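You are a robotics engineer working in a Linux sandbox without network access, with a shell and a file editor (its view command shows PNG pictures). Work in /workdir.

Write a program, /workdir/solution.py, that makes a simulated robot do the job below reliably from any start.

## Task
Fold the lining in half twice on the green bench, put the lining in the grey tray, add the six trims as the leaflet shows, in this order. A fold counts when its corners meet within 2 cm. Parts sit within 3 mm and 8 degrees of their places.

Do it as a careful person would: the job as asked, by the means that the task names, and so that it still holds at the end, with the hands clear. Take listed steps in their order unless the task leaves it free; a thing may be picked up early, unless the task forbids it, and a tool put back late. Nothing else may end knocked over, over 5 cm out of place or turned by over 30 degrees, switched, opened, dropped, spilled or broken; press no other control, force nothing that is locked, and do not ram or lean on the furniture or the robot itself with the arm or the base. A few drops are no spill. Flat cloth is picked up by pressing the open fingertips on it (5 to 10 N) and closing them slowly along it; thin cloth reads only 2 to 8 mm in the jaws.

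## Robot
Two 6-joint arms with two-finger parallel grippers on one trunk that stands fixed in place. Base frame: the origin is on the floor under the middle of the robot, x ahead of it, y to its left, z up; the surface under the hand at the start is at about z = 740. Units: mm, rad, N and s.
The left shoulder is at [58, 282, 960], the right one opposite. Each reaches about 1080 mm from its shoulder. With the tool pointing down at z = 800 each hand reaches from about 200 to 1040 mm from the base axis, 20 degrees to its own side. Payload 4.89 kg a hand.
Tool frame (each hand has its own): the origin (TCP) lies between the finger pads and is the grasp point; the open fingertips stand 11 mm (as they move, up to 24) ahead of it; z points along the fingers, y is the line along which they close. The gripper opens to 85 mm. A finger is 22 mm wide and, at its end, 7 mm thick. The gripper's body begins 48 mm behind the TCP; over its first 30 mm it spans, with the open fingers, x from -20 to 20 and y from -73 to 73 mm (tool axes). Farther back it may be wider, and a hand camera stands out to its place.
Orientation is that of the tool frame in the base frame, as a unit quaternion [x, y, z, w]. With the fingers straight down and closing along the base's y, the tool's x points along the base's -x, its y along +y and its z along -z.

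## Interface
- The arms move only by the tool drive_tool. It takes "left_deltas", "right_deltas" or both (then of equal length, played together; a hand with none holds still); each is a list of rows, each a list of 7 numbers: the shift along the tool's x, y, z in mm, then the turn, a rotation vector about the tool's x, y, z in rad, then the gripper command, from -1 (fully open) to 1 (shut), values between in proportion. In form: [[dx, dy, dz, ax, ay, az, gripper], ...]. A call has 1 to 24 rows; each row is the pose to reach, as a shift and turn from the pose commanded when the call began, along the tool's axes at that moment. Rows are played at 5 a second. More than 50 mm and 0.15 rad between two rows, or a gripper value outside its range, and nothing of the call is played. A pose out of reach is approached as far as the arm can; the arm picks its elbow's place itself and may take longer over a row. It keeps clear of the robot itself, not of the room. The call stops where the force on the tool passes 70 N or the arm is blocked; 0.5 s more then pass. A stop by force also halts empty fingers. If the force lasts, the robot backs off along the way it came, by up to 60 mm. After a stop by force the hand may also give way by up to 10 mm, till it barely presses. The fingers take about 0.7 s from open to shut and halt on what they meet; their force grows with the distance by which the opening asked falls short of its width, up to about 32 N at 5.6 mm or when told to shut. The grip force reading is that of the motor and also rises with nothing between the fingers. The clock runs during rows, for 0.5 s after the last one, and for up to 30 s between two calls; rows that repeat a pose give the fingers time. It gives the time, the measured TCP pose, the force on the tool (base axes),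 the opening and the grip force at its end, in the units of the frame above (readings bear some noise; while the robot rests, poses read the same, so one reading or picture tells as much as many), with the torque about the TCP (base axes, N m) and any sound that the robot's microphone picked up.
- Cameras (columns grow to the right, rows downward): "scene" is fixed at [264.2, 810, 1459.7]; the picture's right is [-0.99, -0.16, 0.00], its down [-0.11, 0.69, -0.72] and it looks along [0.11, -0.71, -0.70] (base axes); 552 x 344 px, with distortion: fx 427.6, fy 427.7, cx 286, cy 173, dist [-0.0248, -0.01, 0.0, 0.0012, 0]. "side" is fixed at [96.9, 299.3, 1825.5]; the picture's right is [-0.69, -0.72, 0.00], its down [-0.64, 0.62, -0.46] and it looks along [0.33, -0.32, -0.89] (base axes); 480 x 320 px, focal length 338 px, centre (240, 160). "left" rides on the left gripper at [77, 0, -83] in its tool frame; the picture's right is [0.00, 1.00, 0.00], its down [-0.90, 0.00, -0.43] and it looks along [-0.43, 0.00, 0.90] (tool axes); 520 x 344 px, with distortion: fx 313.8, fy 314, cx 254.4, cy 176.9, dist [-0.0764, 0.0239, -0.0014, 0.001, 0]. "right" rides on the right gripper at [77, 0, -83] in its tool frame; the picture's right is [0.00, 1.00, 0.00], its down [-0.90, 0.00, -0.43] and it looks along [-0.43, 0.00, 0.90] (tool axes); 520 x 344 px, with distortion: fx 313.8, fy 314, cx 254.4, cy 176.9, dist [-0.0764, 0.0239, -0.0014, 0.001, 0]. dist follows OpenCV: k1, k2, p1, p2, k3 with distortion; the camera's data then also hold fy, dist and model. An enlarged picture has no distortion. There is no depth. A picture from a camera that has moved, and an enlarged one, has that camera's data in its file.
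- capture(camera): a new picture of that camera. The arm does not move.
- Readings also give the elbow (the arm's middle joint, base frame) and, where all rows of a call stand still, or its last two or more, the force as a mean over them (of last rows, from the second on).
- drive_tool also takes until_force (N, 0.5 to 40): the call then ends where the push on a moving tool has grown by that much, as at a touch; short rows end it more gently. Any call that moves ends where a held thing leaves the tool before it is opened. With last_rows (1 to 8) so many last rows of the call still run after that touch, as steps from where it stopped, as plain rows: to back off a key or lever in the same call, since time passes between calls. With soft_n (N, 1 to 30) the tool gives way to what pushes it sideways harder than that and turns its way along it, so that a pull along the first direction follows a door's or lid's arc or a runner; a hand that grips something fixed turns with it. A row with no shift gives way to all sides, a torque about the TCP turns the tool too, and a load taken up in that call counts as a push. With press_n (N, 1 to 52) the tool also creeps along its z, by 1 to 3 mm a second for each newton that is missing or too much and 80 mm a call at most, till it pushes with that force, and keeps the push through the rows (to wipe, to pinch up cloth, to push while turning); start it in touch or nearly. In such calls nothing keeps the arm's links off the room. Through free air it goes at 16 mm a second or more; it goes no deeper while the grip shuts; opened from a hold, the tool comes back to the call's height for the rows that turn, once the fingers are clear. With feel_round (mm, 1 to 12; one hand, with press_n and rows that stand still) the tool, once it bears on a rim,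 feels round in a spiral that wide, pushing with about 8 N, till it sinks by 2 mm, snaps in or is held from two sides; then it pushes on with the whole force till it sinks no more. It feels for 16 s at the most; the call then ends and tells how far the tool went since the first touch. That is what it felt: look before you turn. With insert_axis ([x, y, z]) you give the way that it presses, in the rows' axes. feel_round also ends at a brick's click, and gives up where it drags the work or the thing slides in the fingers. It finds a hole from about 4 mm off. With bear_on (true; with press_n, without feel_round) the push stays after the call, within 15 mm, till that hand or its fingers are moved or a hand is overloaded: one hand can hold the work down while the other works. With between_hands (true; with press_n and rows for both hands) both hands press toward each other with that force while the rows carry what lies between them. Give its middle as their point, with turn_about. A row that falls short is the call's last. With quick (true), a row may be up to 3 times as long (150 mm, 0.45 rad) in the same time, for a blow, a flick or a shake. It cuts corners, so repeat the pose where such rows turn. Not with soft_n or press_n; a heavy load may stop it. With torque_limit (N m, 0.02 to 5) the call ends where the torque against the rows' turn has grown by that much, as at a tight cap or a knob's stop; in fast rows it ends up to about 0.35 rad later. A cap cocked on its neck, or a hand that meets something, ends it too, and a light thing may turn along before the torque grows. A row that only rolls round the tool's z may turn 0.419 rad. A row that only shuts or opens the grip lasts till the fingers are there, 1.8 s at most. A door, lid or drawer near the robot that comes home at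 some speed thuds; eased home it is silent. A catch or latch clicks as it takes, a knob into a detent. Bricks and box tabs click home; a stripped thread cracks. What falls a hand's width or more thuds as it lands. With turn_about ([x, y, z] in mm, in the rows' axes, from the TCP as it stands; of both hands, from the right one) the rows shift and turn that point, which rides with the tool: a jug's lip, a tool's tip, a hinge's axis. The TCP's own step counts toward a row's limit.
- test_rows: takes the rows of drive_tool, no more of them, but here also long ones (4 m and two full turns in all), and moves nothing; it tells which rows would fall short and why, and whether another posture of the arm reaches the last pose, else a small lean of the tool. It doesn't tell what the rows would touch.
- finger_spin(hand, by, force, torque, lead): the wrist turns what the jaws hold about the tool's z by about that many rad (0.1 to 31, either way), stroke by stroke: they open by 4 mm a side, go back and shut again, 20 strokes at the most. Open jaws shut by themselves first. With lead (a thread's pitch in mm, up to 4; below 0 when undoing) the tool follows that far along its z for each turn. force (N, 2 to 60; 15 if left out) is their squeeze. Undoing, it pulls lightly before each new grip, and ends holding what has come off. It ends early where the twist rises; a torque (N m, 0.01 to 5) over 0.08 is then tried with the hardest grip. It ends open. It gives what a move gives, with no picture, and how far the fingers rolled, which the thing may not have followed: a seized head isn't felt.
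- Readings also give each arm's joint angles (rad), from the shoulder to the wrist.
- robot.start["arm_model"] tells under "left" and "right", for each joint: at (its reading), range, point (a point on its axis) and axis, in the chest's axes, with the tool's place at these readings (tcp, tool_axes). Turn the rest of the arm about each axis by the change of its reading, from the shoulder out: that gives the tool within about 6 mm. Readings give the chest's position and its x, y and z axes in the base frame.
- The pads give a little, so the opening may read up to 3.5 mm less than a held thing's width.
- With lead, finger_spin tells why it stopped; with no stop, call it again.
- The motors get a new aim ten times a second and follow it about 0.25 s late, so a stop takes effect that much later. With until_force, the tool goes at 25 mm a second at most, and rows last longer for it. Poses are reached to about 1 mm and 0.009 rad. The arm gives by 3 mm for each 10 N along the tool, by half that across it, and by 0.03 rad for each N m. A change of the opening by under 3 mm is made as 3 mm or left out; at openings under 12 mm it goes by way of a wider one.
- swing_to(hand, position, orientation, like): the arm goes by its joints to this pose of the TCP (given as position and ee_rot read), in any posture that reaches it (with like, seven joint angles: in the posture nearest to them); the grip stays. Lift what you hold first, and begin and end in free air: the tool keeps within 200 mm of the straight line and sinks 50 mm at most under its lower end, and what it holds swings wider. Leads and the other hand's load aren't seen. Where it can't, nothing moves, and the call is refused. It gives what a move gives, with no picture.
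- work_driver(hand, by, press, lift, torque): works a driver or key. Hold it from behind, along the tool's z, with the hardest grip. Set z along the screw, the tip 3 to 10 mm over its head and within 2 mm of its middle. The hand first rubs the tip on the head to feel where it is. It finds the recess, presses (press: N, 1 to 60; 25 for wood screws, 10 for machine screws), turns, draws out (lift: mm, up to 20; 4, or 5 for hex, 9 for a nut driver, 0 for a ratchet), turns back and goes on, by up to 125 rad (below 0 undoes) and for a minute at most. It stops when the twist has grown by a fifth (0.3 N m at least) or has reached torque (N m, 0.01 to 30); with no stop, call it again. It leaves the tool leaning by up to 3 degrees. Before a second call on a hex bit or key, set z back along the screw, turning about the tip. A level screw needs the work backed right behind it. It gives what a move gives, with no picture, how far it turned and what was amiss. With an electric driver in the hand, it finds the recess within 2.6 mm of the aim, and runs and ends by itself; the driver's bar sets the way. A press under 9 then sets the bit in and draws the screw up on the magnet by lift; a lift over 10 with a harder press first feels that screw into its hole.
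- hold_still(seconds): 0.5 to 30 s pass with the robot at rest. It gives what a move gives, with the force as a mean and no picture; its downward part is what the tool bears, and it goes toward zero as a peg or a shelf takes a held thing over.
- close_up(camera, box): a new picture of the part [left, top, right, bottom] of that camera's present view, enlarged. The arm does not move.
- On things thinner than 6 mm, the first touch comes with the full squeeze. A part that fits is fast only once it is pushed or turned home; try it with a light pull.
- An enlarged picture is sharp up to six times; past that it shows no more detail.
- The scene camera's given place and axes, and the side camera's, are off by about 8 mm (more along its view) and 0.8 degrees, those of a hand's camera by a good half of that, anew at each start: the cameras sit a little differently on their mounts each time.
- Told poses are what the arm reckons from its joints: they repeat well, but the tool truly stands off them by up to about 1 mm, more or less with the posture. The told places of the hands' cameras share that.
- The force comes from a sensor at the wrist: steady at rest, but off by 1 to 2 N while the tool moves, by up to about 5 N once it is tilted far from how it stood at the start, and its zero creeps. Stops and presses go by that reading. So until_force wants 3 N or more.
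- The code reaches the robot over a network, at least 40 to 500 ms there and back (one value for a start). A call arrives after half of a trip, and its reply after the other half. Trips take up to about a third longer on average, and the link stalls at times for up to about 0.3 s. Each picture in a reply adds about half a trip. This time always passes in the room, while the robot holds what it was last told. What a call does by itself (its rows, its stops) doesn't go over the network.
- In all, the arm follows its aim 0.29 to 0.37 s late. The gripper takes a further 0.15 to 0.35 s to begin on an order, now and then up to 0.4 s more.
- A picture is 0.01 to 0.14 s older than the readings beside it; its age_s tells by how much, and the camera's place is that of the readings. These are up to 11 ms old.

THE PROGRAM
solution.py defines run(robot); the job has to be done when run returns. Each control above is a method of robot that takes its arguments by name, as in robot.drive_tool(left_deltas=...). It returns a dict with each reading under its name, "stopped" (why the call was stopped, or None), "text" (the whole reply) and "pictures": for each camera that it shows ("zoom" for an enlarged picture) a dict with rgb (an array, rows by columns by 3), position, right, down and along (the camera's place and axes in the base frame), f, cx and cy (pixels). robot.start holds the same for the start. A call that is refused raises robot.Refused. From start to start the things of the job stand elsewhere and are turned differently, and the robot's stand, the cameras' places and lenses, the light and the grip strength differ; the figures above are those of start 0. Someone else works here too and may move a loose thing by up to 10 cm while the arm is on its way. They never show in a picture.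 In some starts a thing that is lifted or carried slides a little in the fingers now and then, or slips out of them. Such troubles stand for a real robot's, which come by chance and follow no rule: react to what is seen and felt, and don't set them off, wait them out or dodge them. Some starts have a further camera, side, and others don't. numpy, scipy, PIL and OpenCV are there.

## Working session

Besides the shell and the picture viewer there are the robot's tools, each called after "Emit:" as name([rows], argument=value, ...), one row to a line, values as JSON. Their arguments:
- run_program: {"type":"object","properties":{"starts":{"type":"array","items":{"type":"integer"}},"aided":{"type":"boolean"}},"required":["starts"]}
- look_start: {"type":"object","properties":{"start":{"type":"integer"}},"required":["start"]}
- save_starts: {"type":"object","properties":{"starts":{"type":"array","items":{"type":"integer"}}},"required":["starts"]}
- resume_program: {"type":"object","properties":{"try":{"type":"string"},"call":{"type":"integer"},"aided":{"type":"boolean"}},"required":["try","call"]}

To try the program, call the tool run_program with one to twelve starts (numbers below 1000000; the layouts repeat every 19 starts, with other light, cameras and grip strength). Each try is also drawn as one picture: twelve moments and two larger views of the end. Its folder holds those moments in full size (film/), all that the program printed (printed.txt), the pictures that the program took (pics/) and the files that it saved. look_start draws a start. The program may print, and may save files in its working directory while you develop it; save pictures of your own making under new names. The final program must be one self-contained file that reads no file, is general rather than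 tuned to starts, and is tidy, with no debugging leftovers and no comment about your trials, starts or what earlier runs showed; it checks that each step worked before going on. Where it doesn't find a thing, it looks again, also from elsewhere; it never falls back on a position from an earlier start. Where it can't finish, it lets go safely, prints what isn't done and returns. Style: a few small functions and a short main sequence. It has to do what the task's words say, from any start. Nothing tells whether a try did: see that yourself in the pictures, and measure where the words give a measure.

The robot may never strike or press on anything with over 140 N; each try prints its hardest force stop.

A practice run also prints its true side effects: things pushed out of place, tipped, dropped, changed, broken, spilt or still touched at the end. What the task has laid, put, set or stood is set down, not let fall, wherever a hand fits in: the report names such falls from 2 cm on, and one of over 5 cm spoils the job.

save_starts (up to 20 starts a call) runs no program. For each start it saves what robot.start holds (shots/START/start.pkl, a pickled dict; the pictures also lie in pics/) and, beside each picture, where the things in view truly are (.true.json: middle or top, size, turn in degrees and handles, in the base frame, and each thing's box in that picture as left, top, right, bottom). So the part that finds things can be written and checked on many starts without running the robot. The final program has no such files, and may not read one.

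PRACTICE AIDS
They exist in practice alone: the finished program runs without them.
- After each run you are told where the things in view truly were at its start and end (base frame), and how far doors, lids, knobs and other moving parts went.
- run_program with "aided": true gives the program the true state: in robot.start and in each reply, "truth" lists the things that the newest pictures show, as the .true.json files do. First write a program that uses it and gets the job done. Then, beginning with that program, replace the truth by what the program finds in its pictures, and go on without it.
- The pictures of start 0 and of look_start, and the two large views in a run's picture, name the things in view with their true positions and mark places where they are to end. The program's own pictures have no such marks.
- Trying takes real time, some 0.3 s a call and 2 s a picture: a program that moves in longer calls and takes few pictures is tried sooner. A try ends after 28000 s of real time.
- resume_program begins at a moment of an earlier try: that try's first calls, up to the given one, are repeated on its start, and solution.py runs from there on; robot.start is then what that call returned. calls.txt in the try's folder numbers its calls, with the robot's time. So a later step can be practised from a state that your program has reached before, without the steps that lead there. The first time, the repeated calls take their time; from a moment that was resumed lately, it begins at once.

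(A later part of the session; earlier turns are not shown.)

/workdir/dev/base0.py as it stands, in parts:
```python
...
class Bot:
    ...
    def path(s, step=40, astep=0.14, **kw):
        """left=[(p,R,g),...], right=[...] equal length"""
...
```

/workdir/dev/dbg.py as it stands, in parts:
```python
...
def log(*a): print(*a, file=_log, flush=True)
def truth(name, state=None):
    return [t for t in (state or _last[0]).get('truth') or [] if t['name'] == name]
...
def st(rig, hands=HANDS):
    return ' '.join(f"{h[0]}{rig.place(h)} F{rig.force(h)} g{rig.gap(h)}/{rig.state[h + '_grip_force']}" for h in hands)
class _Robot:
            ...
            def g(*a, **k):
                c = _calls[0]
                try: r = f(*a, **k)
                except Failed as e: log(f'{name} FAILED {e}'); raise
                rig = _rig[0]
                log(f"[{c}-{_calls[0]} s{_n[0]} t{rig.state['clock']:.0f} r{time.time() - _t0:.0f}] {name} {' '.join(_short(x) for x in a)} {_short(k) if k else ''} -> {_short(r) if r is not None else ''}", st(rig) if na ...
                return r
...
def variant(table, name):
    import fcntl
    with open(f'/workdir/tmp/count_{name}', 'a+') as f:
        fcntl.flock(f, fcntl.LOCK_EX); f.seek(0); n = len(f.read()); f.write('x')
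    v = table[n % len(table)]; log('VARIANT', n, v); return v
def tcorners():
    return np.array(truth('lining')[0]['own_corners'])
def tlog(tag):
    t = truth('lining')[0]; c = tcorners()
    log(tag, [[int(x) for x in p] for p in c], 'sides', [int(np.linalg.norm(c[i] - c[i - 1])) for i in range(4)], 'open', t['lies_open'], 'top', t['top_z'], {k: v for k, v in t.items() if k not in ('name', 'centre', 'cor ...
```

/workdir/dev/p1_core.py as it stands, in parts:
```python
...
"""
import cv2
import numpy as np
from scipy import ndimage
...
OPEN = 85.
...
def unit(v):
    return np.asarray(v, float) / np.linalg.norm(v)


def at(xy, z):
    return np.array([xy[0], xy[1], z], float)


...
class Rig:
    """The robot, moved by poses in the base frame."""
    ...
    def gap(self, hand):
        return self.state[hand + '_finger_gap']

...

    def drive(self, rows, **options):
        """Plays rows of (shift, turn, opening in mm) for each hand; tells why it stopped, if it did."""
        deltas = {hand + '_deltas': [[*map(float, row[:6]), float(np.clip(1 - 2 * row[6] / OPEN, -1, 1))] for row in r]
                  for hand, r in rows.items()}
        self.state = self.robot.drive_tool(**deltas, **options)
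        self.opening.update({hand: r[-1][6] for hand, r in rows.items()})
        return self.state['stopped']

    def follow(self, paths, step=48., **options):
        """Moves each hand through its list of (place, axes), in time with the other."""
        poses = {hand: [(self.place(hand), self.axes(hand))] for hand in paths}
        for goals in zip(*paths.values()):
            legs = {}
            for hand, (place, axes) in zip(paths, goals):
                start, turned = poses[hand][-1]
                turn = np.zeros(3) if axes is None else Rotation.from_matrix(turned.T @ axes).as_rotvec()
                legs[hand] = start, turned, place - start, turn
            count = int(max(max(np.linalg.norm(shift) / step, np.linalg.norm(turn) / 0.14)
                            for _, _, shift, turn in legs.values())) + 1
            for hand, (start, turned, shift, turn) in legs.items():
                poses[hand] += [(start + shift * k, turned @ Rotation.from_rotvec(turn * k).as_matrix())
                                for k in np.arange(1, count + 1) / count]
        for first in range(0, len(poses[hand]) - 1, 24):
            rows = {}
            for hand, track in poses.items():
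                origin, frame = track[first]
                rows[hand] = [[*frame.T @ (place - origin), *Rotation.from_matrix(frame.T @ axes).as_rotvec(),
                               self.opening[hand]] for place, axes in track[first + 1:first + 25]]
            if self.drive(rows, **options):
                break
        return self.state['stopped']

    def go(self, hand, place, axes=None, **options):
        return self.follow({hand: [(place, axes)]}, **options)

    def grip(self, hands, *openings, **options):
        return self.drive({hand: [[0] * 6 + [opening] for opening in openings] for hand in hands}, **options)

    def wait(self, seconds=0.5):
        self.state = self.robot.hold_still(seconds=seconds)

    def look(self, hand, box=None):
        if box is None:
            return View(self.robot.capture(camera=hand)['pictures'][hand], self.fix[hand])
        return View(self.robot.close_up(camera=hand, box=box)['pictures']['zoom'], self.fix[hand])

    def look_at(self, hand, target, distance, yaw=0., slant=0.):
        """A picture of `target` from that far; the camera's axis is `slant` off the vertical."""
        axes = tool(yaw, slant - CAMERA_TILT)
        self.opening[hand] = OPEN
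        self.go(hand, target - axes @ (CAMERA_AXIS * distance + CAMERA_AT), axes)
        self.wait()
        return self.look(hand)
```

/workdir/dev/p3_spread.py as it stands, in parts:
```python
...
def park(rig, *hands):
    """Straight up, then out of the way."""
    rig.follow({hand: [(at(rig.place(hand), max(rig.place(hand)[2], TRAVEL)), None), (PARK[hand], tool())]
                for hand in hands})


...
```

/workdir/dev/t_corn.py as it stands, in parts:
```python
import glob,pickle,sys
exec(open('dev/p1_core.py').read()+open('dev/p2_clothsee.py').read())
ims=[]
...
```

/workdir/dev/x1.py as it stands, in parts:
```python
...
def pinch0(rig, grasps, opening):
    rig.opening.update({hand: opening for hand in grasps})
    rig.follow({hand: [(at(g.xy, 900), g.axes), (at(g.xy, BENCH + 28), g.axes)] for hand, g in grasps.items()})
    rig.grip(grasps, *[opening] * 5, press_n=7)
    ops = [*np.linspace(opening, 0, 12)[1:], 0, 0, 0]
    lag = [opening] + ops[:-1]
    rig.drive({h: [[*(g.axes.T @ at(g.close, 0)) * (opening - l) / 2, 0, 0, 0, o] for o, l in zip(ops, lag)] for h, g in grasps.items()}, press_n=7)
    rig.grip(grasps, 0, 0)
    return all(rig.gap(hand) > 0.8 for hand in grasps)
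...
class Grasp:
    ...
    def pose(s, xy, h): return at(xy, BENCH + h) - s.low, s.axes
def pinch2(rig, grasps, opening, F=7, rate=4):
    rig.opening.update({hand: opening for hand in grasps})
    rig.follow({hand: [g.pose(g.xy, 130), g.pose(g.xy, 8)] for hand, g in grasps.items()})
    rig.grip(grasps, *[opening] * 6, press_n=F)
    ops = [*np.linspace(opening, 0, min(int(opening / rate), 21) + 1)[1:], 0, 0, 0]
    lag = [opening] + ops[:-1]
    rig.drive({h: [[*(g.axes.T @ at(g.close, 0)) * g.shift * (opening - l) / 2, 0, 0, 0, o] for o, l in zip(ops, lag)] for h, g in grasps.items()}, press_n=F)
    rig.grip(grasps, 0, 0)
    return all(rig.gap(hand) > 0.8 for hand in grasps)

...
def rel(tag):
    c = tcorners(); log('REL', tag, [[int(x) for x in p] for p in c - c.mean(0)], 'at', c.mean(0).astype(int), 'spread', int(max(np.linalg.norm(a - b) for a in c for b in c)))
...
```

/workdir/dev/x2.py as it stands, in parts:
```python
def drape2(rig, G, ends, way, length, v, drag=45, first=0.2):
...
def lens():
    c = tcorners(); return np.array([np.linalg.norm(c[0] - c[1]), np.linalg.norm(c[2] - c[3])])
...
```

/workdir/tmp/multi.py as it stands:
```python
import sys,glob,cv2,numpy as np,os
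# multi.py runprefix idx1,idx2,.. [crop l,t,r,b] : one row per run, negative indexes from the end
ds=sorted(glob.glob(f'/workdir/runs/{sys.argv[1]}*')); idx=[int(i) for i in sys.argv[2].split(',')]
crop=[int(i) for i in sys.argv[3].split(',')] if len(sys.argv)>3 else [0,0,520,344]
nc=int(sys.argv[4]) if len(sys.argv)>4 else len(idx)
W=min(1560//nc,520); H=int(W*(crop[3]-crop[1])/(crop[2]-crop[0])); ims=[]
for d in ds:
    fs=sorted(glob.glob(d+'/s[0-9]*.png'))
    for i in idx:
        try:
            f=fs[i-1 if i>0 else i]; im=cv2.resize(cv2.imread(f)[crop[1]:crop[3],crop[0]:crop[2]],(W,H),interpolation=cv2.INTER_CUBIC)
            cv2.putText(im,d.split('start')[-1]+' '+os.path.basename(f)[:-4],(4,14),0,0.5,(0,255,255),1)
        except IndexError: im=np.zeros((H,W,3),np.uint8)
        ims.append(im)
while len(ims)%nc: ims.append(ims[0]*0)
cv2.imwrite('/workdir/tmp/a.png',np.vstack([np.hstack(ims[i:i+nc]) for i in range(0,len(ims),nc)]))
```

```bash
cd /workdir; cat dev/e19.py; tmp/lg 024 'VARIANT|REL (F1|up|HANG|DOWN|F2|FOLD2|REL)|pinch2' 210 | cut -c1-215 | head -120
```

```text
TABLE = [dict(F=10, op=48, e=18, k=k, stretch=s, trail=0, sweep=7, iron=i, drag=d, sp=sp) for k in (9, 17) for s in (0, 1) for i, d, sp in ((1, 60, 24), (0, 110, 28), (1, 110, 32))]
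def run(robot):
    v = variant(TABLE, 'e19')
    rig = Rig(robot); park(rig, *HANDS)
    site = np.array([415., -164.])
    laid(rig, site)
    if v['iron']: iron(rig); find_lining(rig, site); tlog('IRONED')
    L = fold1(rig, site, dict(trail=35, sweep=0), end=80)
    c = tcorners()[:, :2]; l, r = (c[1] + c[2]) / 2, (c[0] + c[3]) / 2
    across = unit(l - r); way = np.array([across[1], -across[0]]); m = (l + r) / 2
    m = m + way * max(((c[2] + c[3]) / 2 - m) @ way, ((c[0] + c[1]) / 2 - m) @ way)
    o = L.outline[np.abs((L.outline - m) @ across) < 15]; far = ((o - m) @ way).max()
    G = {'right': Grasp(m + way * v['e'], across, -way * 15), 'left': Grasp(m + way * (far - v['k']), across, way * 20)}
    rig.follow({h: [g.pose(g.xy, 300)] for h, g in G.items()})
    l0 = lens()
    ok = pinch2(rig, G, v['op'], v['F']); gaps = rig.gap('left'), rig.gap('right')
    rig.follow({h: [g.pose(g.xy, 40)] for h, g in G.items()}, step=15)
    rig.look('right', [130, 90, 390, 262]); rig.look('left', [130, 90, 390, 262]); l2 = lens()
    log('REL try', 'gaps', gaps, 'up', (l0 - l2).astype(int))
    drape2(rig, G, {h: g.xy + across * 90 - way * 10 for h, g in G.items()}, across, 135, v, drag=v['drag'], first=.4)
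    L = find_lining(rig, site + [0, 30]); rel('FOLD2'); log('REL top', truth('lining')[0]['top_z']); rig.look('right', [150, 20, 370, 200])
    spine = L.outline[np.abs((L.outline - L.centre) @ way) < 15]; spine = spine[(spine - L.centre) @ across > 0].mean(0)
    sp = v['sp']; opening = sp + 10
    g = Grasp(spine - across * (sp - opening / 2), -across, shift=1)
    if not pinch2(rig, {'right': g}, opening, 7): release(rig, ['right']); return
    rig.look('right', [130, 90, 390, 262]); rel('PINCHED'); log('REL gap', rig.gap('right'))
    p = rig.place('right')[:2]
    rig.follow({'right': [g.pose(p + [-5, 15], 30), g.pose([365, 25], 55), g.pose([360, 120], 55), g.pose([360, 190], 40), g.pose([360, 225], 18)]}, step=12)
    rig.look('right'); rel('DRAGGED')
    sweep(rig, {'right': g}, {'right': np.array([360., 225])}, np.array([0, 1.]), 13, 40)
    look_tray(rig); rel('TRAY')
== 024_start0
VARIANT 9 {'F': 10, 'op': 48, 'e': 18, 'k': 17, 'stretch': 1, 'trail': 0, 'sweep': 7, 'iron': 1, 'drag': 60, 'sp': 24}
[37-41 s3 t95 r193] pinch -> True l[403.3 -25.7 765.1] g1.9/31.7 r[ 402.7 -307.9 764.9] g1.9/31.7
REL HANG [[-1, -158, 0], [-2, 152, -3], [3, 160, 1], [0, -154, 1]] at [ 299 -166 756] spread 318
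REL DOWN [[0, -157, -1], [-1, 153, 2], [1, 158, 1], [0, -153, -1]] at [ 344 -168 742] spread 316
REL F1 bottom-top [2. 5. 0.] [0. 3. 0.] top 748.0
 !call 61 drive_tool [('press_n', 10)] stopped=stopped in row 11 (left hand): the held thing left the tool; the commanded []
[58-62 s7 t144 r340] pinch -> True l[ 479.5 -169.4 768. ] g2.4/31.5 r[ 369.5 -167.2 767.7] g2.4/16.6
REL HANG [[-2, -8, -1], [-11, 10, 12], [-2, 7, 0], [15, -10, -11]] at [ 345 -276 757] spread 41
REL DOWN [[-2, -7, 0], [-9, 22, 0], [-2, 1, 0], [13, -15, 0]] at [ 339 -205 741] spread 43
REL FOLD2 [[-3, -4, 0], [-7, 21, 0], [-1, 0, 0], [13, -15, 0]] at [ 335 -171 741] spread 42
[83-87 s14 t185 r468] pinch -> True l[ 449.1 379.8 1080. ] g20.0/0.0 r[409.6 -45.5 766.1] g1.9/4.4
== 024_start114
VARIANT 2 {'F': 10, 'op': 48, 'e': 18, 'k': 9, 'stretch': 0, 'trail': 0, 'sweep': 7, 'iron': 1, 'drag': 110, 'sp': 32}
 !call 40 drive_tool [('press_n', 7)] stopped=stopped in row 9 (left hand): the held thing left the tool; the commanded p []
[37-41 s3 t103 r221] pinch -> True l[403. -27. 765.7] g1.9/39.1 r[ 403. -307.9 766.1] g1.9/40.1
REL HANG [[0, -156, 0], [-2, 152, -2], [1, 158, 2], [0, -154, 0]] at [ 300 -167 755] spread 315
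REL DOWN [[0, -156, -1], [0, 152, 2], [1, 157, 1], [0, -153, -2]] at [ 345 -168 743] spread 314
REL F1 bottom-top [ 2. 5. -1.] [-1. 3. 0.] top 751.0
[58-62 s7 t154 r388] pinch -> True l[ 486.7 -169.9 767.6] g1.1/3.9 r[ 370.6 -168.8 768.1] g1.9/13.8
 !call 63 drive_tool [] stopped=stopped in row 3 (left hand): the held thing left the tool; the commanded p []
REL HANG [[-26, -56, 15], [-47, -53, 21], [80, 195, -22], [-7, -86, -15]] at [ 324 -254 763] spread 294
REL DOWN [[-66, 25, -1], [-39, 9, -1], [90, 125, -1], [16, -159, 5]] at [ 305 -173 742] spread 294
REL FOLD2 [[-69, 38, -1], [-39, 6, -1], [91, 120, -1], [17, -164, 5]] at [ 305 -168 742] spread 294
[85-89 s15 t201 r510] pinch -> True l[ 448.2 379.7 1079.6] g20.0/0.1 r[350.5 -84.3 766.7] g2.2/12.6
== 024_start133
VARIANT 10 {'F': 10, 'op': 48, 'e': 18, 'k': 17, 'stretch': 1, 'trail': 0, 'sweep': 7, 'iron': 0, 'drag': 110, 'sp': 28}
[24-28 s2 t77 r163] pinch -> True l[402.1 -25.1 765.4] g2.2/21.8 r[ 402.2 -307.1 765.7] g2.2/21.5
REL HANG [[-1, -157, -1], [0, 152, -2], [1, 158, 2], [-1, -154, 0]] at [ 298 -164 755] spread 316
REL DOWN [[0, -157, -1], [-1, 153, 2], [1, 158, 1], [0, -153, -1]] at [ 343 -165 742] spread 316
REL F1 bottom-top [ 3. 6. -1.] [-1. 3. 0.] top 750.0
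[45-49 s6 t128 r333] pinch -> True l[ 475.5 -167.1 767.6] g6.5/6.4 r[ 367.7 -166. 767.7] g3.2/3.9
REL HANG [[2, -19, 5], [-8, 14, 1], [-6, 10, -6], [11, -5, -1]] at [ 346 -320 757] spread 35
REL DOWN [[2, -1, 2], [-7, 10, -1], [-4, -4, -1], [10, -4, 1]] at [ 344 -210 742] spread 23
REL FOLD2 [[-2, 8, 0], [-7, 4, -1], [-2, -7, -1], [13, -6, 2]] at [ 349 -177 742] spread 24
[70-74 s13 t173 r468] pinch -> True l[ 448.5 380.2 1080.3] g20.5/0.0 r[417.4 -45. 767.3] g3.2/4.8
== 024_start152
VARIANT 3 {'F': 10, 'op': 48, 'e': 18, 'k': 9, 'stretch': 1, 'trail': 0, 'sweep': 7, 'iron': 1, 'drag': 60, 'sp': 24}
[37-41 s3 t97 r209] pinch -> True l[400.8 -28.1 765.5] g2.1/34.9 r[ 399.8 -308. 766.1] g2.1/35.8
REL HANG [[0, -158, -1], [-1, 151, -2], [1, 159, 2], [0, -153, 1]] at [ 300 -168 755] spread 318
REL DOWN [[0, -158, -1], [-1, 151, 2], [1, 158, 1], [0, -152, -1]] at [ 343 -168 742] spread 317
REL F1 bottom-top [ 2. 7. -1.] [0. 6. 0.] top 747.0
[58-62 s7 t144 r362] pinch -> True l[ 485.6 -170.1 767.6] g1.5/5.7 r[ 369.1 -167.8 767.9] g3.3/36.1
 !call 63 drive_tool [] stopped=stopped in row 3 (left hand): the held thing left the tool; the commanded p []
REL HANG [[-1, -15, 0], [-4, 20, 5], [2, 9, -3], [4, -14, -2]] at [ 311 -286 760] spread 36
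REL DOWN [[-7, -10, 7], [5, 27, -7], [5, -4, -7], [-3, -13, 6]] at [ 304 -195 748] spread 44
REL FOLD2 [[-10, -3, 9], [6, 24, -8], [7, -7, -8], [-3, -14, 6]] at [ 302 -192 749] spread 42
[83-87 s14 t185 r497] pinch -> False l[ 449.3 380.7 1079.3] g20.1/0.1 r[383.3 -76.5 766.5] g0.0/29.4
== 024_start171
VARIANT 6 {'F': 10, 'op': 48, 'e': 18, 'k': 17, 'stretch': 0, 'trail': 0, 'sweep': 7, 'iron': 1, 'drag': 60, 'sp': 24}
[37-41 s3 t94 r195] pinch -> True l[402.8 -24.6 764.9] g1.9/31.8 r[ 402.8 -308.3 765.6] g1.9/31.9
REL HANG [[3, -156, 0], [-5, 152, -2], [-2, 158, 1], [4, -154, 1]] at [ 299 -167 755] spread 315
REL DOWN [[2, -158, -1], [-2, 154, 2], [-1, 159, 1], [1, -155, -2]] at [ 344 -168 743] spread 317
REL F1 bottom-top [ 2. 5. -1.] [-1. 3. -1.] top 746.0
[58-62 s7 t147 r382] pinch -> True l[ 474.6 -167. 766.5] g1.6/8.9 r[ 368.2 -167.1 767. ] g3.2/31.6
REL HANG [[3, -13, 2], [-6, 13, 3], [-1, 11, -2], [4, -12, -3]] at [ 337 -272 758] spread 28
 !call 71 drive_tool [] stopped=stopped in row 14 (left hand): the held thing left the tool; the commanded []
REL DOWN [[2, -7, 0], [-2, 14, 0], [-2, 0, 0], [1, -6, 0]] at [ 334 -258 741] spread 22
REL FOLD2 [[2, -8, 0], [-2, 13, 0], [-2, 0, 0], [2, -6, 0]] at [ 334 -258 741] spread 22
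[82-86 s14 t187 r487] pinch -> True l[ 450.1 380.1 1080. ] g20.0/0.1 r[ 408.5 -137.4 767. ] g3.2/31.5
== 024_start19
VARIANT 5 {'F': 10, 'op': 48, 'e': 18, 'k': 9, 'stretch': 1, 'trail': 0, 'sweep': 7, 'iron': 1, 'drag': 110, 'sp': 32}
[37-41 s3 t108 r251] pinch -> True l[402.6 -26.6 765.3] g2.1/36.8 r[ 400.7 -308.4 765.5] g2.1/37.0
REL HANG [[3, -154, -1], [-6, 151, -2], [-1, 157, 2], [3, -155, 0]] at [ 304 -166 755] spread 313
REL DOWN [[-1, -156, -1], [0, 153, 2], [1, 157, 1], [0, -154, -2]] at [ 344 -167 743] spread 314
REL F1 bottom-top [ 1. 4. -1.] [ 1. 2. -1.] top 748.0
 !call 61 drive_tool [('press_n', 10)] stopped=stopped in row 11 (right hand): the held thing left the tool; the commanded []
[58-62 s7 t156 r406] pinch -> True l[ 478.4 -169.7 767.7] g2.7/8.6 r[ 368.2 -167.3 768.1] g2.1/36.4
REL HANG [[-61, -17, 19], [-61, -18, 11], [47, 63, -16], [75, -27, -14]] at [ 383 -299 758] spread 140
REL DOWN [[-77, 6, -1], [-78, 19, -1], [62, 32, -1], [92, -57, 4]] at [ 397 -210 742] spread 187
REL FOLD2 [[-80, 21, -1], [-80, 30, -1], [74, 16, -1], [85, -67, 4]] at [ 383 -186 742] spread 192
[83-87 s14 t206 r548] pinch -> True l[ 451. 379.5 1079. ] g20.4/0.1 r[408.8 -72.5 765.7] g2.1/36.8
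== 024_start190
VARIANT 0 {'F': 10, 'op': 48, 'e': 18, 'k': 9, 'stretch': 0, 'trail': 0, 'sweep': 7, 'iron': 1, 'drag': 60, 'sp': 24}
[37-41 s3 t106 r233] pinch -> True l[404.4 -26.4 765.5] g2.0/39.4 r[ 402.4 -306.2 765.3] g2.0/39.1
REL HANG [[0, -157, 0], [0, 152, -3], [1, 158, 2], [0, -153, 0]] at [ 302 -166 755] spread 316
REL DOWN [[0, -157, -1], [-1, 152, 2], [1, 157, 1], [0, -153, -1]] at [ 345 -167 742] spread 315
REL F1 bottom-top [ 3. 6. -1.] [0. 4. 0.] top 750.0
[58-62 s7 t159 r418] pinch -> True l[ 491.6 -169.5 767.4] g2.5/39.1 r[ 370.7 -167.6 767.8] g1.5/38.4
REL HANG [[-27, -36, 8], [-22, 0, 7], [19, 33, -6], [30, 3, -8]] at [ 367 -247 749] spread 85
REL DOWN [[-35, -3, 0], [7, 38, 0], [8, 1, 0], [20, -36, 0]] at [ 380 -211 741] spread 76
REL FOLD2 [[-35, 15, -2], [5, 42, -2], [8, -25, -2], [22, -31, 8]] at [ 384 -195 743] spread 76
[82-86 s14 t200 r534] pinch -> False l[ 450.9 379.4 1081.4] g20.5/0.0 r[430.5 -42.5 765.4] g0.0/31.3
== 024_start209
VARIANT 4 {'F': 10, 'op': 48, 'e': 18, 'k': 9, 'stretch': 1, 'trail': 0, 'sweep': 7, 'iron': 0, 'drag': 110, 'sp': 28}
[24-28 s2 t89 r241] pinch -> True l[401.6 -28.6 765. ] g1.9/36.2 r[ 401.5 -308.5 765.3] g1.9/36.1
REL HANG [[4, -156, -1], [-5, 152, -2], [-4, 158, 2], [5, -153, 2]] at [ 302 -169 755] spread 315
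REL DOWN [[0, -156, -1], [-1, 153, 1], [1, 156, 0], [0, -153, -1]] at [ 344 -168 742] spread 313
REL F1 bottom-top [ 3. 3. -1.] [ 1. 3. -1.] top 745.0
[45-49 s6 t140 r401] pinch -> True l[ 493.5 -169.7 766.4] g1.9/35.5 r[ 369.5 -168. 767.8] g1.9/36.0
 !call 54 drive_tool [] stopped=None ['left hand out of reach, approached as far as the arm can: row 11 (row 11: joint 3 at its end (1 is at the shoulder); short by 7.0 mm and 0.0 rad)']
REL HANG [[-36, -9, 1], [-44, -1, 6], [6, 36, 3], [74, -26, -10]] at [ 382 -312 754] spread 121
REL DOWN [[-46, 15, -5], [-48, 25, -5], [3, 0, 8], [92, -42, 3]] at [ 385 -231 746] spread 156
REL FOLD2 [[-64, 43, -5], [-48, 20, -5], [10, -13, 8], [102, -50, 3]] at [ 378 -214 746] spread 190
[70-74 s13 t189 r544] pinch -> True l[ 450.6 380. 1079.6] g19.5/0.0 r[429.4 -74.5 765.4] g1.9/20.0
== 024_start38
VARIANT 1 {'F': 10, 'op': 48, 'e': 18, 'k': 9, 'stretch': 0, 'trail': 0, 'sweep': 7, 'iron': 0, 'drag': 110, 'sp': 28}
[24-28 s2 t74 r193] pinch -> True l[400.6 -27.2 765.4] g1.9/21.7 r[ 401.8 -305.8 765.7] g2.2/2.6
REL HANG [[2, -157, 0], [-3, 152, -2], [-2, 158, 3], [3, -153, 0]] at [ 298 -166 755] spread 316
REL DOWN [[1, -157, -1], [-1, 153, 2], [1, 157, 1], [-1, -153, -1]] at [ 343 -167 742] spread 314
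REL F1 bottom-top [ 2. 4. -1.] [-2. 4. 0.] top 751.0
[45-49 s6 t120 r341] pinch -> True l[ 490.3 -168.3 767.6] g6.3/22.1 r[ 367.2 -165.9 767.3] g1.9/21.3
REL HANG [[-5, -16, 3], [-8, 21, 7], [2, 14, -3], [10, -20, -7]] at [ 349 -314 755] spread 48
REL DOWN [[-2, 0, 0], [-9, 11, 0], [0, -1, 0], [12, -10, 1]] at [ 352 -216 741] spread 30
REL FOLD2 [[-3, 6, 0], [-11, 6, -1], [0, -3, -1], [15, -9, 1]] at [ 367 -198 742] spread 31
[69-73 s13 t165 r497] pinch -> True l[ 451.9 380.3 1079. ] g20.0/0.0 r[429.8 -51.2 767.1] g5.2/2.8
 !call 75 drive_tool [] stopped=stopped in row 4 (right hand): the held thing left the tool; the commanded []
 !call 81 drive_tool [] stopped=stopped in row 3 (right hand): the held thing left the tool; the commanded []
== 024_start57
VARIANT 11 {'F': 10, 'op': 48, 'e': 18, 'k': 17, 'stretch': 1, 'trail': 0, 'sweep': 7, 'iron': 1, 'drag': 110, 'sp': 32}
[37-41 s3 t100 r209] pinch -> True l[404.5 -23.1 765.3] g2.0/30.0 r[ 402.3 -306.5 765.1] g2.0/29.7
REL HANG [[1, -156, -1], [-2, 152, -2], [0, 158, 2], [1, -153, 0]] at [ 299 -166 755] spread 315
REL DOWN [[0, -156, -1], [0, 153, 2], [0, 158, 1], [0, -154, -2]] at [ 345 -166 743] spread 315
REL F1 bottom-top [2. 5. 0.] [ 0. 2. -1.] top 749.0
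[58-62 s7 t146 r364] pinch -> True l[ 481.1 -167.8 767.4] g3.1/7.6 r[ 370.8 -167.2 767. ] g2.7/5.4
REL HANG [[-25, -12, 37], [-6, 15, 2], [8, 17, -19], [24, -20, -20]] at [ 330 -322 762] spread 76
REL DOWN [[-27, 31, -1], [-3, 8, -1], [8, -18, -1], [21, -21, 4]] at [ 330 -205 742] spread 71
REL FOLD2 [[-31, 35, -1], [-1, 7, -1], [9, -19, -1], [22, -23, 4]] at [ 322 -189 742] spread 80
[83-87 s14 t188 r484] pinch -> True l[ 449.1 380. 1080.2] g19.9/0.2 r[395.7 -76.5 766.1] g2.0/11.6
== 024_start76
```

```bash
cd /workdir; python3 - <<'E'
import re
s=open('dev/p1_core.py').read()
s=s.replace("import cv2\n","import re\n\nimport cv2\n",1)
a=s.index("    def drive(self"); b=s.index("    def go(self")
s=s[:a]+'''    def drive(self, rows, **options):
        """Plays rows of (shift, turn, opening in mm) for each hand; tells how many were played to their end."""
        deltas = {hand + '_deltas': [[*map(float, row[:6]), float(np.clip(1 - 2 * row[6] / OPEN, -1, 1))] for row in r]
                  for hand, r in rows.items()}
        self.state = self.robot.drive_tool(**deltas, **options)
        stop = re.search(r'in row (\\d+)', self.state['stopped'] or '')
        played = int(stop[1]) - 1 if stop else len(next(iter(rows.values())))
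        self.opening.update({hand: r[min(played, len(r) - 1)][6] for hand, r in rows.items()})
        return played

    def slipped(self):
        return 'left the tool' in (self.state['stopped'] or '')

    def press(self, rows, force):
        """Plays rows without turns while the tools press, going on where the cloth shifts in the fingers."""
        rows = {hand: np.array(r, float) for hand, r in rows.items()}
        while len(next(iter(rows.values()))):
            row = self.drive(rows, press_n=force)
            if not self.slipped():
                break
            rows = {hand: r[row + 1:] - np.r_[r[row, :6], 0] for hand, r in rows.items()}

    def plot(self, paths, step):
        """Poses at most `step` apart through each hand's goals, and the goal that each of them heads for."""
        poses, heads_for = {hand: [(self.place(hand), self.axes(hand))] for hand in paths}, []
        for number, goals in enumerate(zip(*paths.values())):
            legs = {}
            for hand, (place, axes) in zip(paths, goals):
                start, turned = poses[hand][-1]
                turn = np.zeros(3) if axes is None else Rotation.from_matrix(turned.T @ axes).as_rotvec()
                legs[hand] = start, turned, place - start, turn
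            count = int(max(max(np.linalg.norm(shift) / step, np.linalg.norm(turn) / 0.14)
                            for _, _, shift, turn in legs.values())) + 1
            heads_for += [number] * count
            for hand, (start, turned, shift, turn) in legs.items():
                poses[hand] += [(start + shift * k, turned @ Rotation.from_rotvec(turn * k).as_matrix())
                                for k in np.arange(1, count + 1) / count]
        return poses, heads_for

    def follow(self, paths, step=48., **options):
        """Moves each hand through its list of (place, axes), in time with the other; tells why it stopped early."""
        poses, heads_for = self.plot(paths, step)
        for first in range(0, len(heads_for), 24):
            rows = {}
            for hand, track in poses.items():
                origin, frame = track[first]
                rows[hand] = [[*frame.T @ (place - origin), *Rotation.from_matrix(frame.T @ axes).as_rotvec(),
                               self.opening[hand]] for place, axes in track[first + 1:first + 25]]
            row = first + self.drive(rows, **options)
            if self.slipped():
                left = heads_for[min(row, len(heads_for) - 1)]
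                return self.follow({hand: path[left:] for hand, path in paths.items()}, step, **options)
            if self.state['stopped']:
                break
        return self.state['stopped']

'''+s[b:]
open('dev/p1_core.py','w').write(s)
s=open('dev/x1.py').read()
s=s.replace("for h, g in grasps.items()}, press_n=7)","for h, g in grasps.items()}, 7)").replace("for h, g in grasps.items()}, press_n=F)","for h, g in grasps.items()}, F)").replace("    rig.drive({h: [[*(g.axes.T","    rig.press({h: [[*(g.axes.T")
open('dev/x1.py','w').write(s)
E
cat > dev/e21.py <<'E'
def strip():
    c = tcorners()[:, :2]; l, r = (c[1] + c[2]) / 2, (c[0] + c[3]) / 2
    across = unit(l - r); way = np.array([across[1], -across[0]]); m = (l + r) / 2
    return m, across, way
def run(robot):
    rig = Rig(robot)
    m, across, way = strip()
    far = 152
    gl = Grasp(m + way * (far - 15), across, way * 20); gr = Grasp(m + way * 16, across, -way * 15)
    rig.opening['right'] = 60
    rig.follow({'left': [gl.pose(gl.xy, 300)], 'right': [gr.pose(gr.xy - way * 40, 300)]})
    rig.follow({'right': [gr.pose(gr.xy - way * 30, 50)]})
    l0 = lens()
    pinch2(rig, {'left': gl}, 44, 8)
    for h in (0, 15, 30, 50):
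        if h: rig.follow({'left': [gl.pose(gl.xy, h)]}, step=10)
        rig.look('right'); log('H', h, (l0 - lens()).astype(int), rig.gap('left')); tlog('c')
E
dev/mk x1 x2 e21
```

```text
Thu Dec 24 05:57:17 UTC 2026
```

Emit:
resume_program(try="024_start171", call=57, aided=true)

```text
start 171: the program ran to its end; ended at 142 s after 13 calls; force stops 0; side effects: lining is still touched; picture: runs/026_start171/film.png
truly, at the start (base frame, mm): lining middle [407.0, -355.0, 753.0], its own corners [[380.0, -401.0, 741.0], [317.0, -346.0, 741.0], [361.0, -203.0, 741.0], [522.0, -417.0, 741.0]], 38% lying open; green bench top [620.0, 125.0, 740.0], turned 90.0 degrees; grey tray top [360.0, 170.0, 746.0], turned -90.0 degrees; small webbing roll middle [540.0, 433.0, 761.0], turned -9.0 degrees; small thread cone middle [466.0, 446.0, 788.0], turned -84.0 degrees; zip tape roll middle [418.0, 368.0, 764.0], turned -84.0 degrees; wound bobbin middle [406.0, 421.0, 755.0], turned 35.0 degrees; wound bobbin middle [357.0, 361.0, 755.0], turned -50.0 degrees; strap buckle middle [247.0, 392.0, 755.0], turned 75.0 degrees; tray leaflet middle [690.0, -10.0, 873.0], turned -90.0 degrees; trims board middle [400.0, 401.0, 747.0], turned -84.0 degrees; grey tray middle [420.0, 170.0, 774.0], turned -90.0 degrees
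truly, at the end (base frame, mm): lining middle [430.0, -167.0, 755.0], its own corners [[369.0, -304.0, 741.0], [365.0, -34.0, 745.0], [367.0, -30.0, 744.0], [367.0, -303.0, 741.0]], 42% lying open; green bench top [620.0, 125.0, 740.0], turned 90.0 degrees; grey tray top [360.0, 170.0, 746.0], turned -90.0 degrees; small webbing roll middle [540.0, 433.0, 761.0], turned -9.0 degrees; small thread cone middle [466.0, 446.0, 788.0], turned -84.0 degrees; zip tape roll middle [418.0, 368.0, 764.0], turned -84.0 degrees; wound bobbin middle [406.0, 421.0, 755.0], turned 35.0 degrees; wound bobbin middle [357.0, 361.0, 755.0], turned -50.0 degrees; strap buckle middle [247.0, 392.0, 755.0], turned 75.0 degrees; tray leaflet middle [690.0, -10.0, 873.0], turned -90.0 degrees; grey tray middle [420.0, 170.0, 774.0], turned -90.0 degrees; roll of pouch cloth middle [854.0, -400.0, 782.0], turned -180.0 degrees
```

```bash
cd /workdir; cat runs/026*/log.txt | cut -c1-200; python3 tmp/multi.py 026 0,1,2,3 0,0,520,344 2
```

```text
[2-6 s0 t138 r24] pinch2  {'left': "Grasp{'xy': '[ 481.2 -166. ]', 'close': '[-0.  1.]', 'shift': '0.0', 'low': '[  0.8   0.  -26.9]'}"} 44 8  -> True l[ 477.1 -166.5  766.5] F[-0.5 -0.6  7.3] g2.7/32
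H 0 [6 6] 2.7
c [[363, -323, 741], [357, -18, 745], [359, -13, 744], [361, -321, 741]] sides [2, 305, 5, 308] open 0.47 top 762.0 {}
H 15 [12 12] 2.7
c [[364, -320, 741], [357, -21, 745], [359, -16, 744], [361, -318, 741]] sides [3, 299, 5, 302] open 0.47 top 773.0 {}
H 30 [24 23] 2.7
c [[365, -314, 741], [360, -26, 745], [362, -22, 744], [363, -313, 741]] sides [2, 288, 4, 291] open 0.45 top 790.0 {}
H 50 [42 41] 2.7
c [[369, -304, 741], [365, -34, 745], [367, -30, 744], [367, -303, 741]] sides [2, 270, 4, 273] open 0.42 top 810.0 {}
```

View /workdir/tmp/a.png

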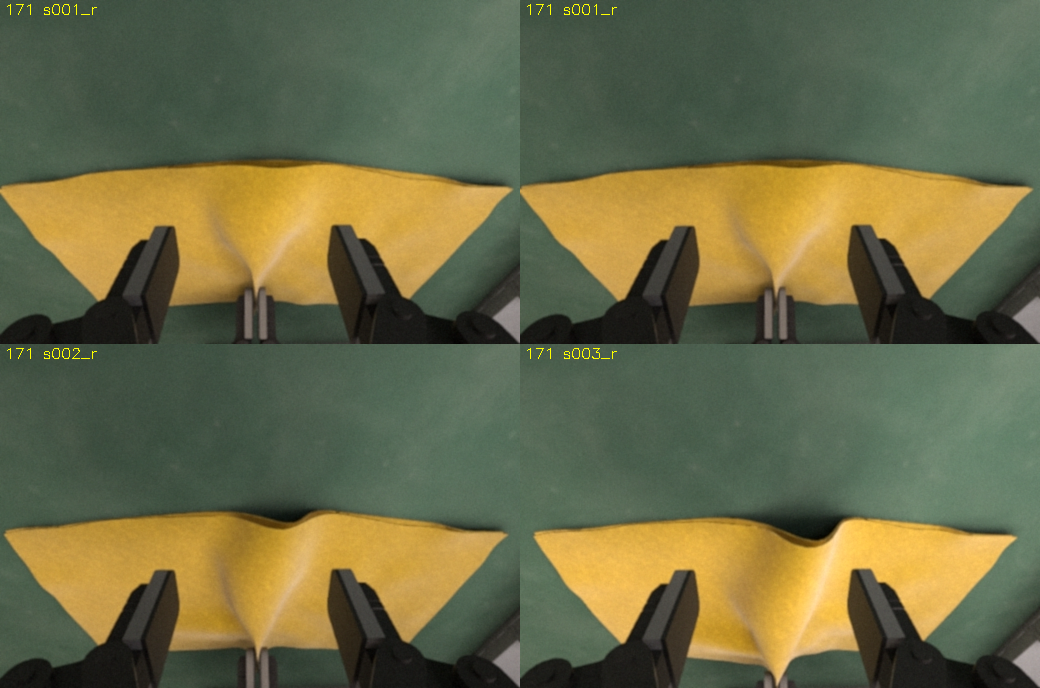

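```bash
cd /workdir; cat > dev/e22.py <<'E'
TABLE = [dict(l0=0, h=35, op=70, hr=7), dict(l0=-15, h=30, op=70, hr=7), dict(l0=0, h=60, op=70, hr=25)]
def strip():
    c = tcorners()[:, :2]; l, r = (c[1] + c[2]) / 2, (c[0] + c[3]) / 2
    across = unit(l - r); way = np.array([across[1], -across[0]]); m = (l + r) / 2
    return m, across, way
def fold2(rig, v, site=None, far=152):
    m, across, way = strip()
    g0 = Grasp(m + way * (far - 15), across, way * v['l0']); gl = Grasp(g0.xy, across, way * 20)
    rig.follow({'left': [g0.pose(gl.xy, 300)]})
    l0 = lens()
    pinch2(rig, {'left': g0}, 44, 8)
    rig.follow({'left': [gl.pose(gl.xy, v['h'])]}, step=10)
    rig.opening['right'] = v['op']
    gr = Grasp(m + way * 30, across, -way * 15)
    rig.follow({'right': [gr.pose(gr.xy - way * 60, 300), gr.pose(gr.xy - way * 20, 70)]})
    rig.look('right'); log('H', (l0 - lens()).astype(int), rig.gap('left')); tlog('c')
    m2 = strip()[0]
    gr.xy = gr.xy + across * ((m2 - gr.xy) @ across) + way * v.get('e', 0)
    rig.follow({'right': [gr.pose(gr.xy, 70), gr.pose(gr.xy, v['hr'])]}, step=12)
    rig.look('right')
    rig.grip(['right'], *np.linspace(v['op'], 0, 14)[1:], 0, 0, 0)
    rig.look('right'); log('H', (l0 - lens()).astype(int), st(rig)); tlog('c')
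    G = {'left': gl, 'right': gr}
    drape2(rig, G, {h: g.xy + across * 90 for h, g in G.items()}, across, 135, dict(trail=0, sweep=7), drag=80, first=.4)
    park(rig, 'left'); rig.look_at('right', at(m + way * 70, 740), 330); rel('FOLD2'); log('REL top', truth('lining')[0]['top_z'])
def run(robot):
    fold2(Rig(robot), variant(TABLE, 'e22'))
E
dev/mk x1 x2 e22
```

```text
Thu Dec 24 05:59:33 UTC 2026
```

Emit:
resume_program(try="024_start171", call=57, aided=true)

```text
start 171: the program ran to its end; ended at 163 s after 31 calls; force stops 0; side effects: none; picture: runs/027_start171/film.png
truly, at the start (base frame, mm): lining middle [407.0, -355.0, 753.0], its own corners [[380.0, -401.0, 741.0], [317.0, -346.0, 741.0], [361.0, -203.0, 741.0], [522.0, -417.0, 741.0]], 38% lying open; green bench top [620.0, 125.0, 740.0], turned 90.0 degrees; grey tray top [360.0, 170.0, 746.0], turned -90.0 degrees; small webbing roll middle [540.0, 433.0, 761.0], turned -9.0 degrees; small thread cone middle [466.0, 446.0, 788.0], turned -84.0 degrees; zip tape roll middle [418.0, 368.0, 764.0], turned -84.0 degrees; wound bobbin middle [406.0, 421.0, 755.0], turned 35.0 degrees; wound bobbin middle [357.0, 361.0, 755.0], turned -50.0 degrees; strap buckle middle [247.0, 392.0, 755.0], turned 75.0 degrees; tray leaflet middle [690.0, -10.0, 873.0], turned -90.0 degrees; trims board middle [400.0, 401.0, 747.0], turned -84.0 degrees; grey tray middle [420.0, 170.0, 774.0], turned -90.0 degrees
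truly, at the end (base frame, mm): lining middle [417.0, -166.0, 741.0], its own corners [[347.0, -326.0, 742.0], [341.0, -14.0, 745.0], [343.0, -9.0, 744.0], [346.0, -323.0, 741.0]], 51% lying open; green bench top [620.0, 125.0, 740.0], turned 90.0 degrees; grey tray top [360.0, 170.0, 746.0], turned -90.0 degrees; small webbing roll middle [540.0, 433.0, 761.0], turned -9.0 degrees; small thread cone middle [466.0, 446.0, 788.0], turned -84.0 degrees; zip tape roll middle [418.0, 368.0, 764.0], turned -84.0 degrees; wound bobbin middle [406.0, 421.0, 755.0], turned 35.0 degrees; wound bobbin middle [357.0, 361.0, 755.0], turned -50.0 degrees; strap buckle middle [247.0, 392.0, 755.0], turned 75.0 degrees; tray leaflet middle [690.0, -10.0, 873.0], turned -90.0 degrees; trims board middle [400.0, 401.0, 747.0], turned -84.0 degrees; grey tray middle [420.0, 170.0, 774.0], turned -90.0 degrees
```

Emit:
resume_program(try="024_start171", call=57, aided=true)

```text
start 171: the program ran to its end; ended at 206 s after 26 calls; force stops 0; side effects: none; picture: runs/028_start171/film.png
truly, at the start (base frame, mm): lining middle [407.0, -355.0, 753.0], its own corners [[380.0, -401.0, 741.0], [317.0, -346.0, 741.0], [361.0, -203.0, 741.0], [522.0, -417.0, 741.0]], 38% lying open; green bench top [620.0, 125.0, 740.0], turned 90.0 degrees; grey tray top [360.0, 170.0, 746.0], turned -90.0 degrees; small webbing roll middle [540.0, 433.0, 761.0], turned -9.0 degrees; small thread cone middle [466.0, 446.0, 788.0], turned -84.0 degrees; zip tape roll middle [418.0, 368.0, 764.0], turned -84.0 degrees; wound bobbin middle [406.0, 421.0, 755.0], turned 35.0 degrees; wound bobbin middle [357.0, 361.0, 755.0], turned -50.0 degrees; strap buckle middle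 [247.0, 392.0, 755.0], turned 75.0 degrees; tray leaflet middle [690.0, -10.0, 873.0], turned -90.0 degrees; trims board middle [400.0, 401.0, 747.0], turned -84.0 degrees; grey tray middle [420.0, 170.0, 774.0], turned -90.0 degrees
truly, at the end (base frame, mm): lining middle [423.0, -124.0, 746.0], its own corners [[342.0, -190.0, 741.0], [329.0, -167.0, 741.0], [416.0, -172.0, 742.0], [425.0, -242.0, 746.0]], 31% lying open; green bench top [620.0, 125.0, 740.0], turned 90.0 degrees; grey tray top [360.0, 170.0, 746.0], turned -90.0 degrees; small webbing roll middle [540.0, 433.0, 761.0], turned -9.0 degrees; small thread cone middle [466.0, 446.0, 788.0], turned -84.0 degrees; zip tape roll middle [418.0, 368.0, 764.0], turned -84.0 degrees; wound bobbin middle [406.0, 421.0, 755.0], turned 35.0 degrees; wound bobbin middle [357.0, 361.0, 755.0], turned -50.0 degrees; strap buckle middle [247.0, 392.0, 755.0], turned 75.0 degrees; tray leaflet middle [690.0, -10.0, 873.0], turned -90.0 degrees; trims board middle [400.0, 401.0, 747.0], turned -84.0 degrees; grey tray middle [420.0, 170.0, 774.0], turned -90.0 degrees
```

Emit:
resume_program(try="024_start171", call=57, aided=true)

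```text
start 171: the program ran to its end; ended at 161 s after 31 calls; force stops 0; side effects: none; picture: runs/029_start171/film.png
truly, at the start (base frame, mm): lining middle [407.0, -355.0, 753.0], its own corners [[380.0, -401.0, 741.0], [317.0, -346.0, 741.0], [361.0, -203.0, 741.0], [522.0, -417.0, 741.0]], 38% lying open; green bench top [620.0, 125.0, 740.0], turned 90.0 degrees; grey tray top [360.0, 170.0, 746.0], turned -90.0 degrees; small webbing roll middle [540.0, 433.0, 761.0], turned -9.0 degrees; small thread cone middle [466.0, 446.0, 788.0], turned -84.0 degrees; zip tape roll middle [418.0, 368.0, 764.0], turned -84.0 degrees; wound bobbin middle [406.0, 421.0, 755.0], turned 35.0 degrees; wound bobbin middle [357.0, 361.0, 755.0], turned -50.0 degrees; strap buckle middle [247.0, 392.0, 755.0], turned 75.0 degrees; tray leaflet middle [690.0, -10.0, 873.0], turned -90.0 degrees; trims board middle [400.0, 401.0, 747.0], turned -84.0 degrees; grey tray middle [420.0, 170.0, 774.0], turned -90.0 degrees
truly, at the end (base frame, mm): lining middle [417.0, -166.0, 741.0], its own corners [[347.0, -326.0, 742.0], [341.0, -14.0, 745.0], [343.0, -9.0, 744.0], [346.0, -323.0, 741.0]], 51% lying open; green bench top [620.0, 125.0, 740.0], turned 90.0 degrees; grey tray top [360.0, 170.0, 746.0], turned -90.0 degrees; small webbing roll middle [540.0, 433.0, 761.0], turned -9.0 degrees; small thread cone middle [466.0, 446.0, 788.0], turned -84.0 degrees; zip tape roll middle [418.0, 368.0, 764.0], turned -84.0 degrees; wound bobbin middle [406.0, 421.0, 755.0], turned 35.0 degrees; wound bobbin middle [357.0, 361.0, 755.0], turned -50.0 degrees; strap buckle middle [247.0, 392.0, 755.0], turned 75.0 degrees; tray leaflet middle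 [690.0, -10.0, 873.0], turned -90.0 degrees; grey tray middle [420.0, 170.0, 774.0], turned -90.0 degrees
```

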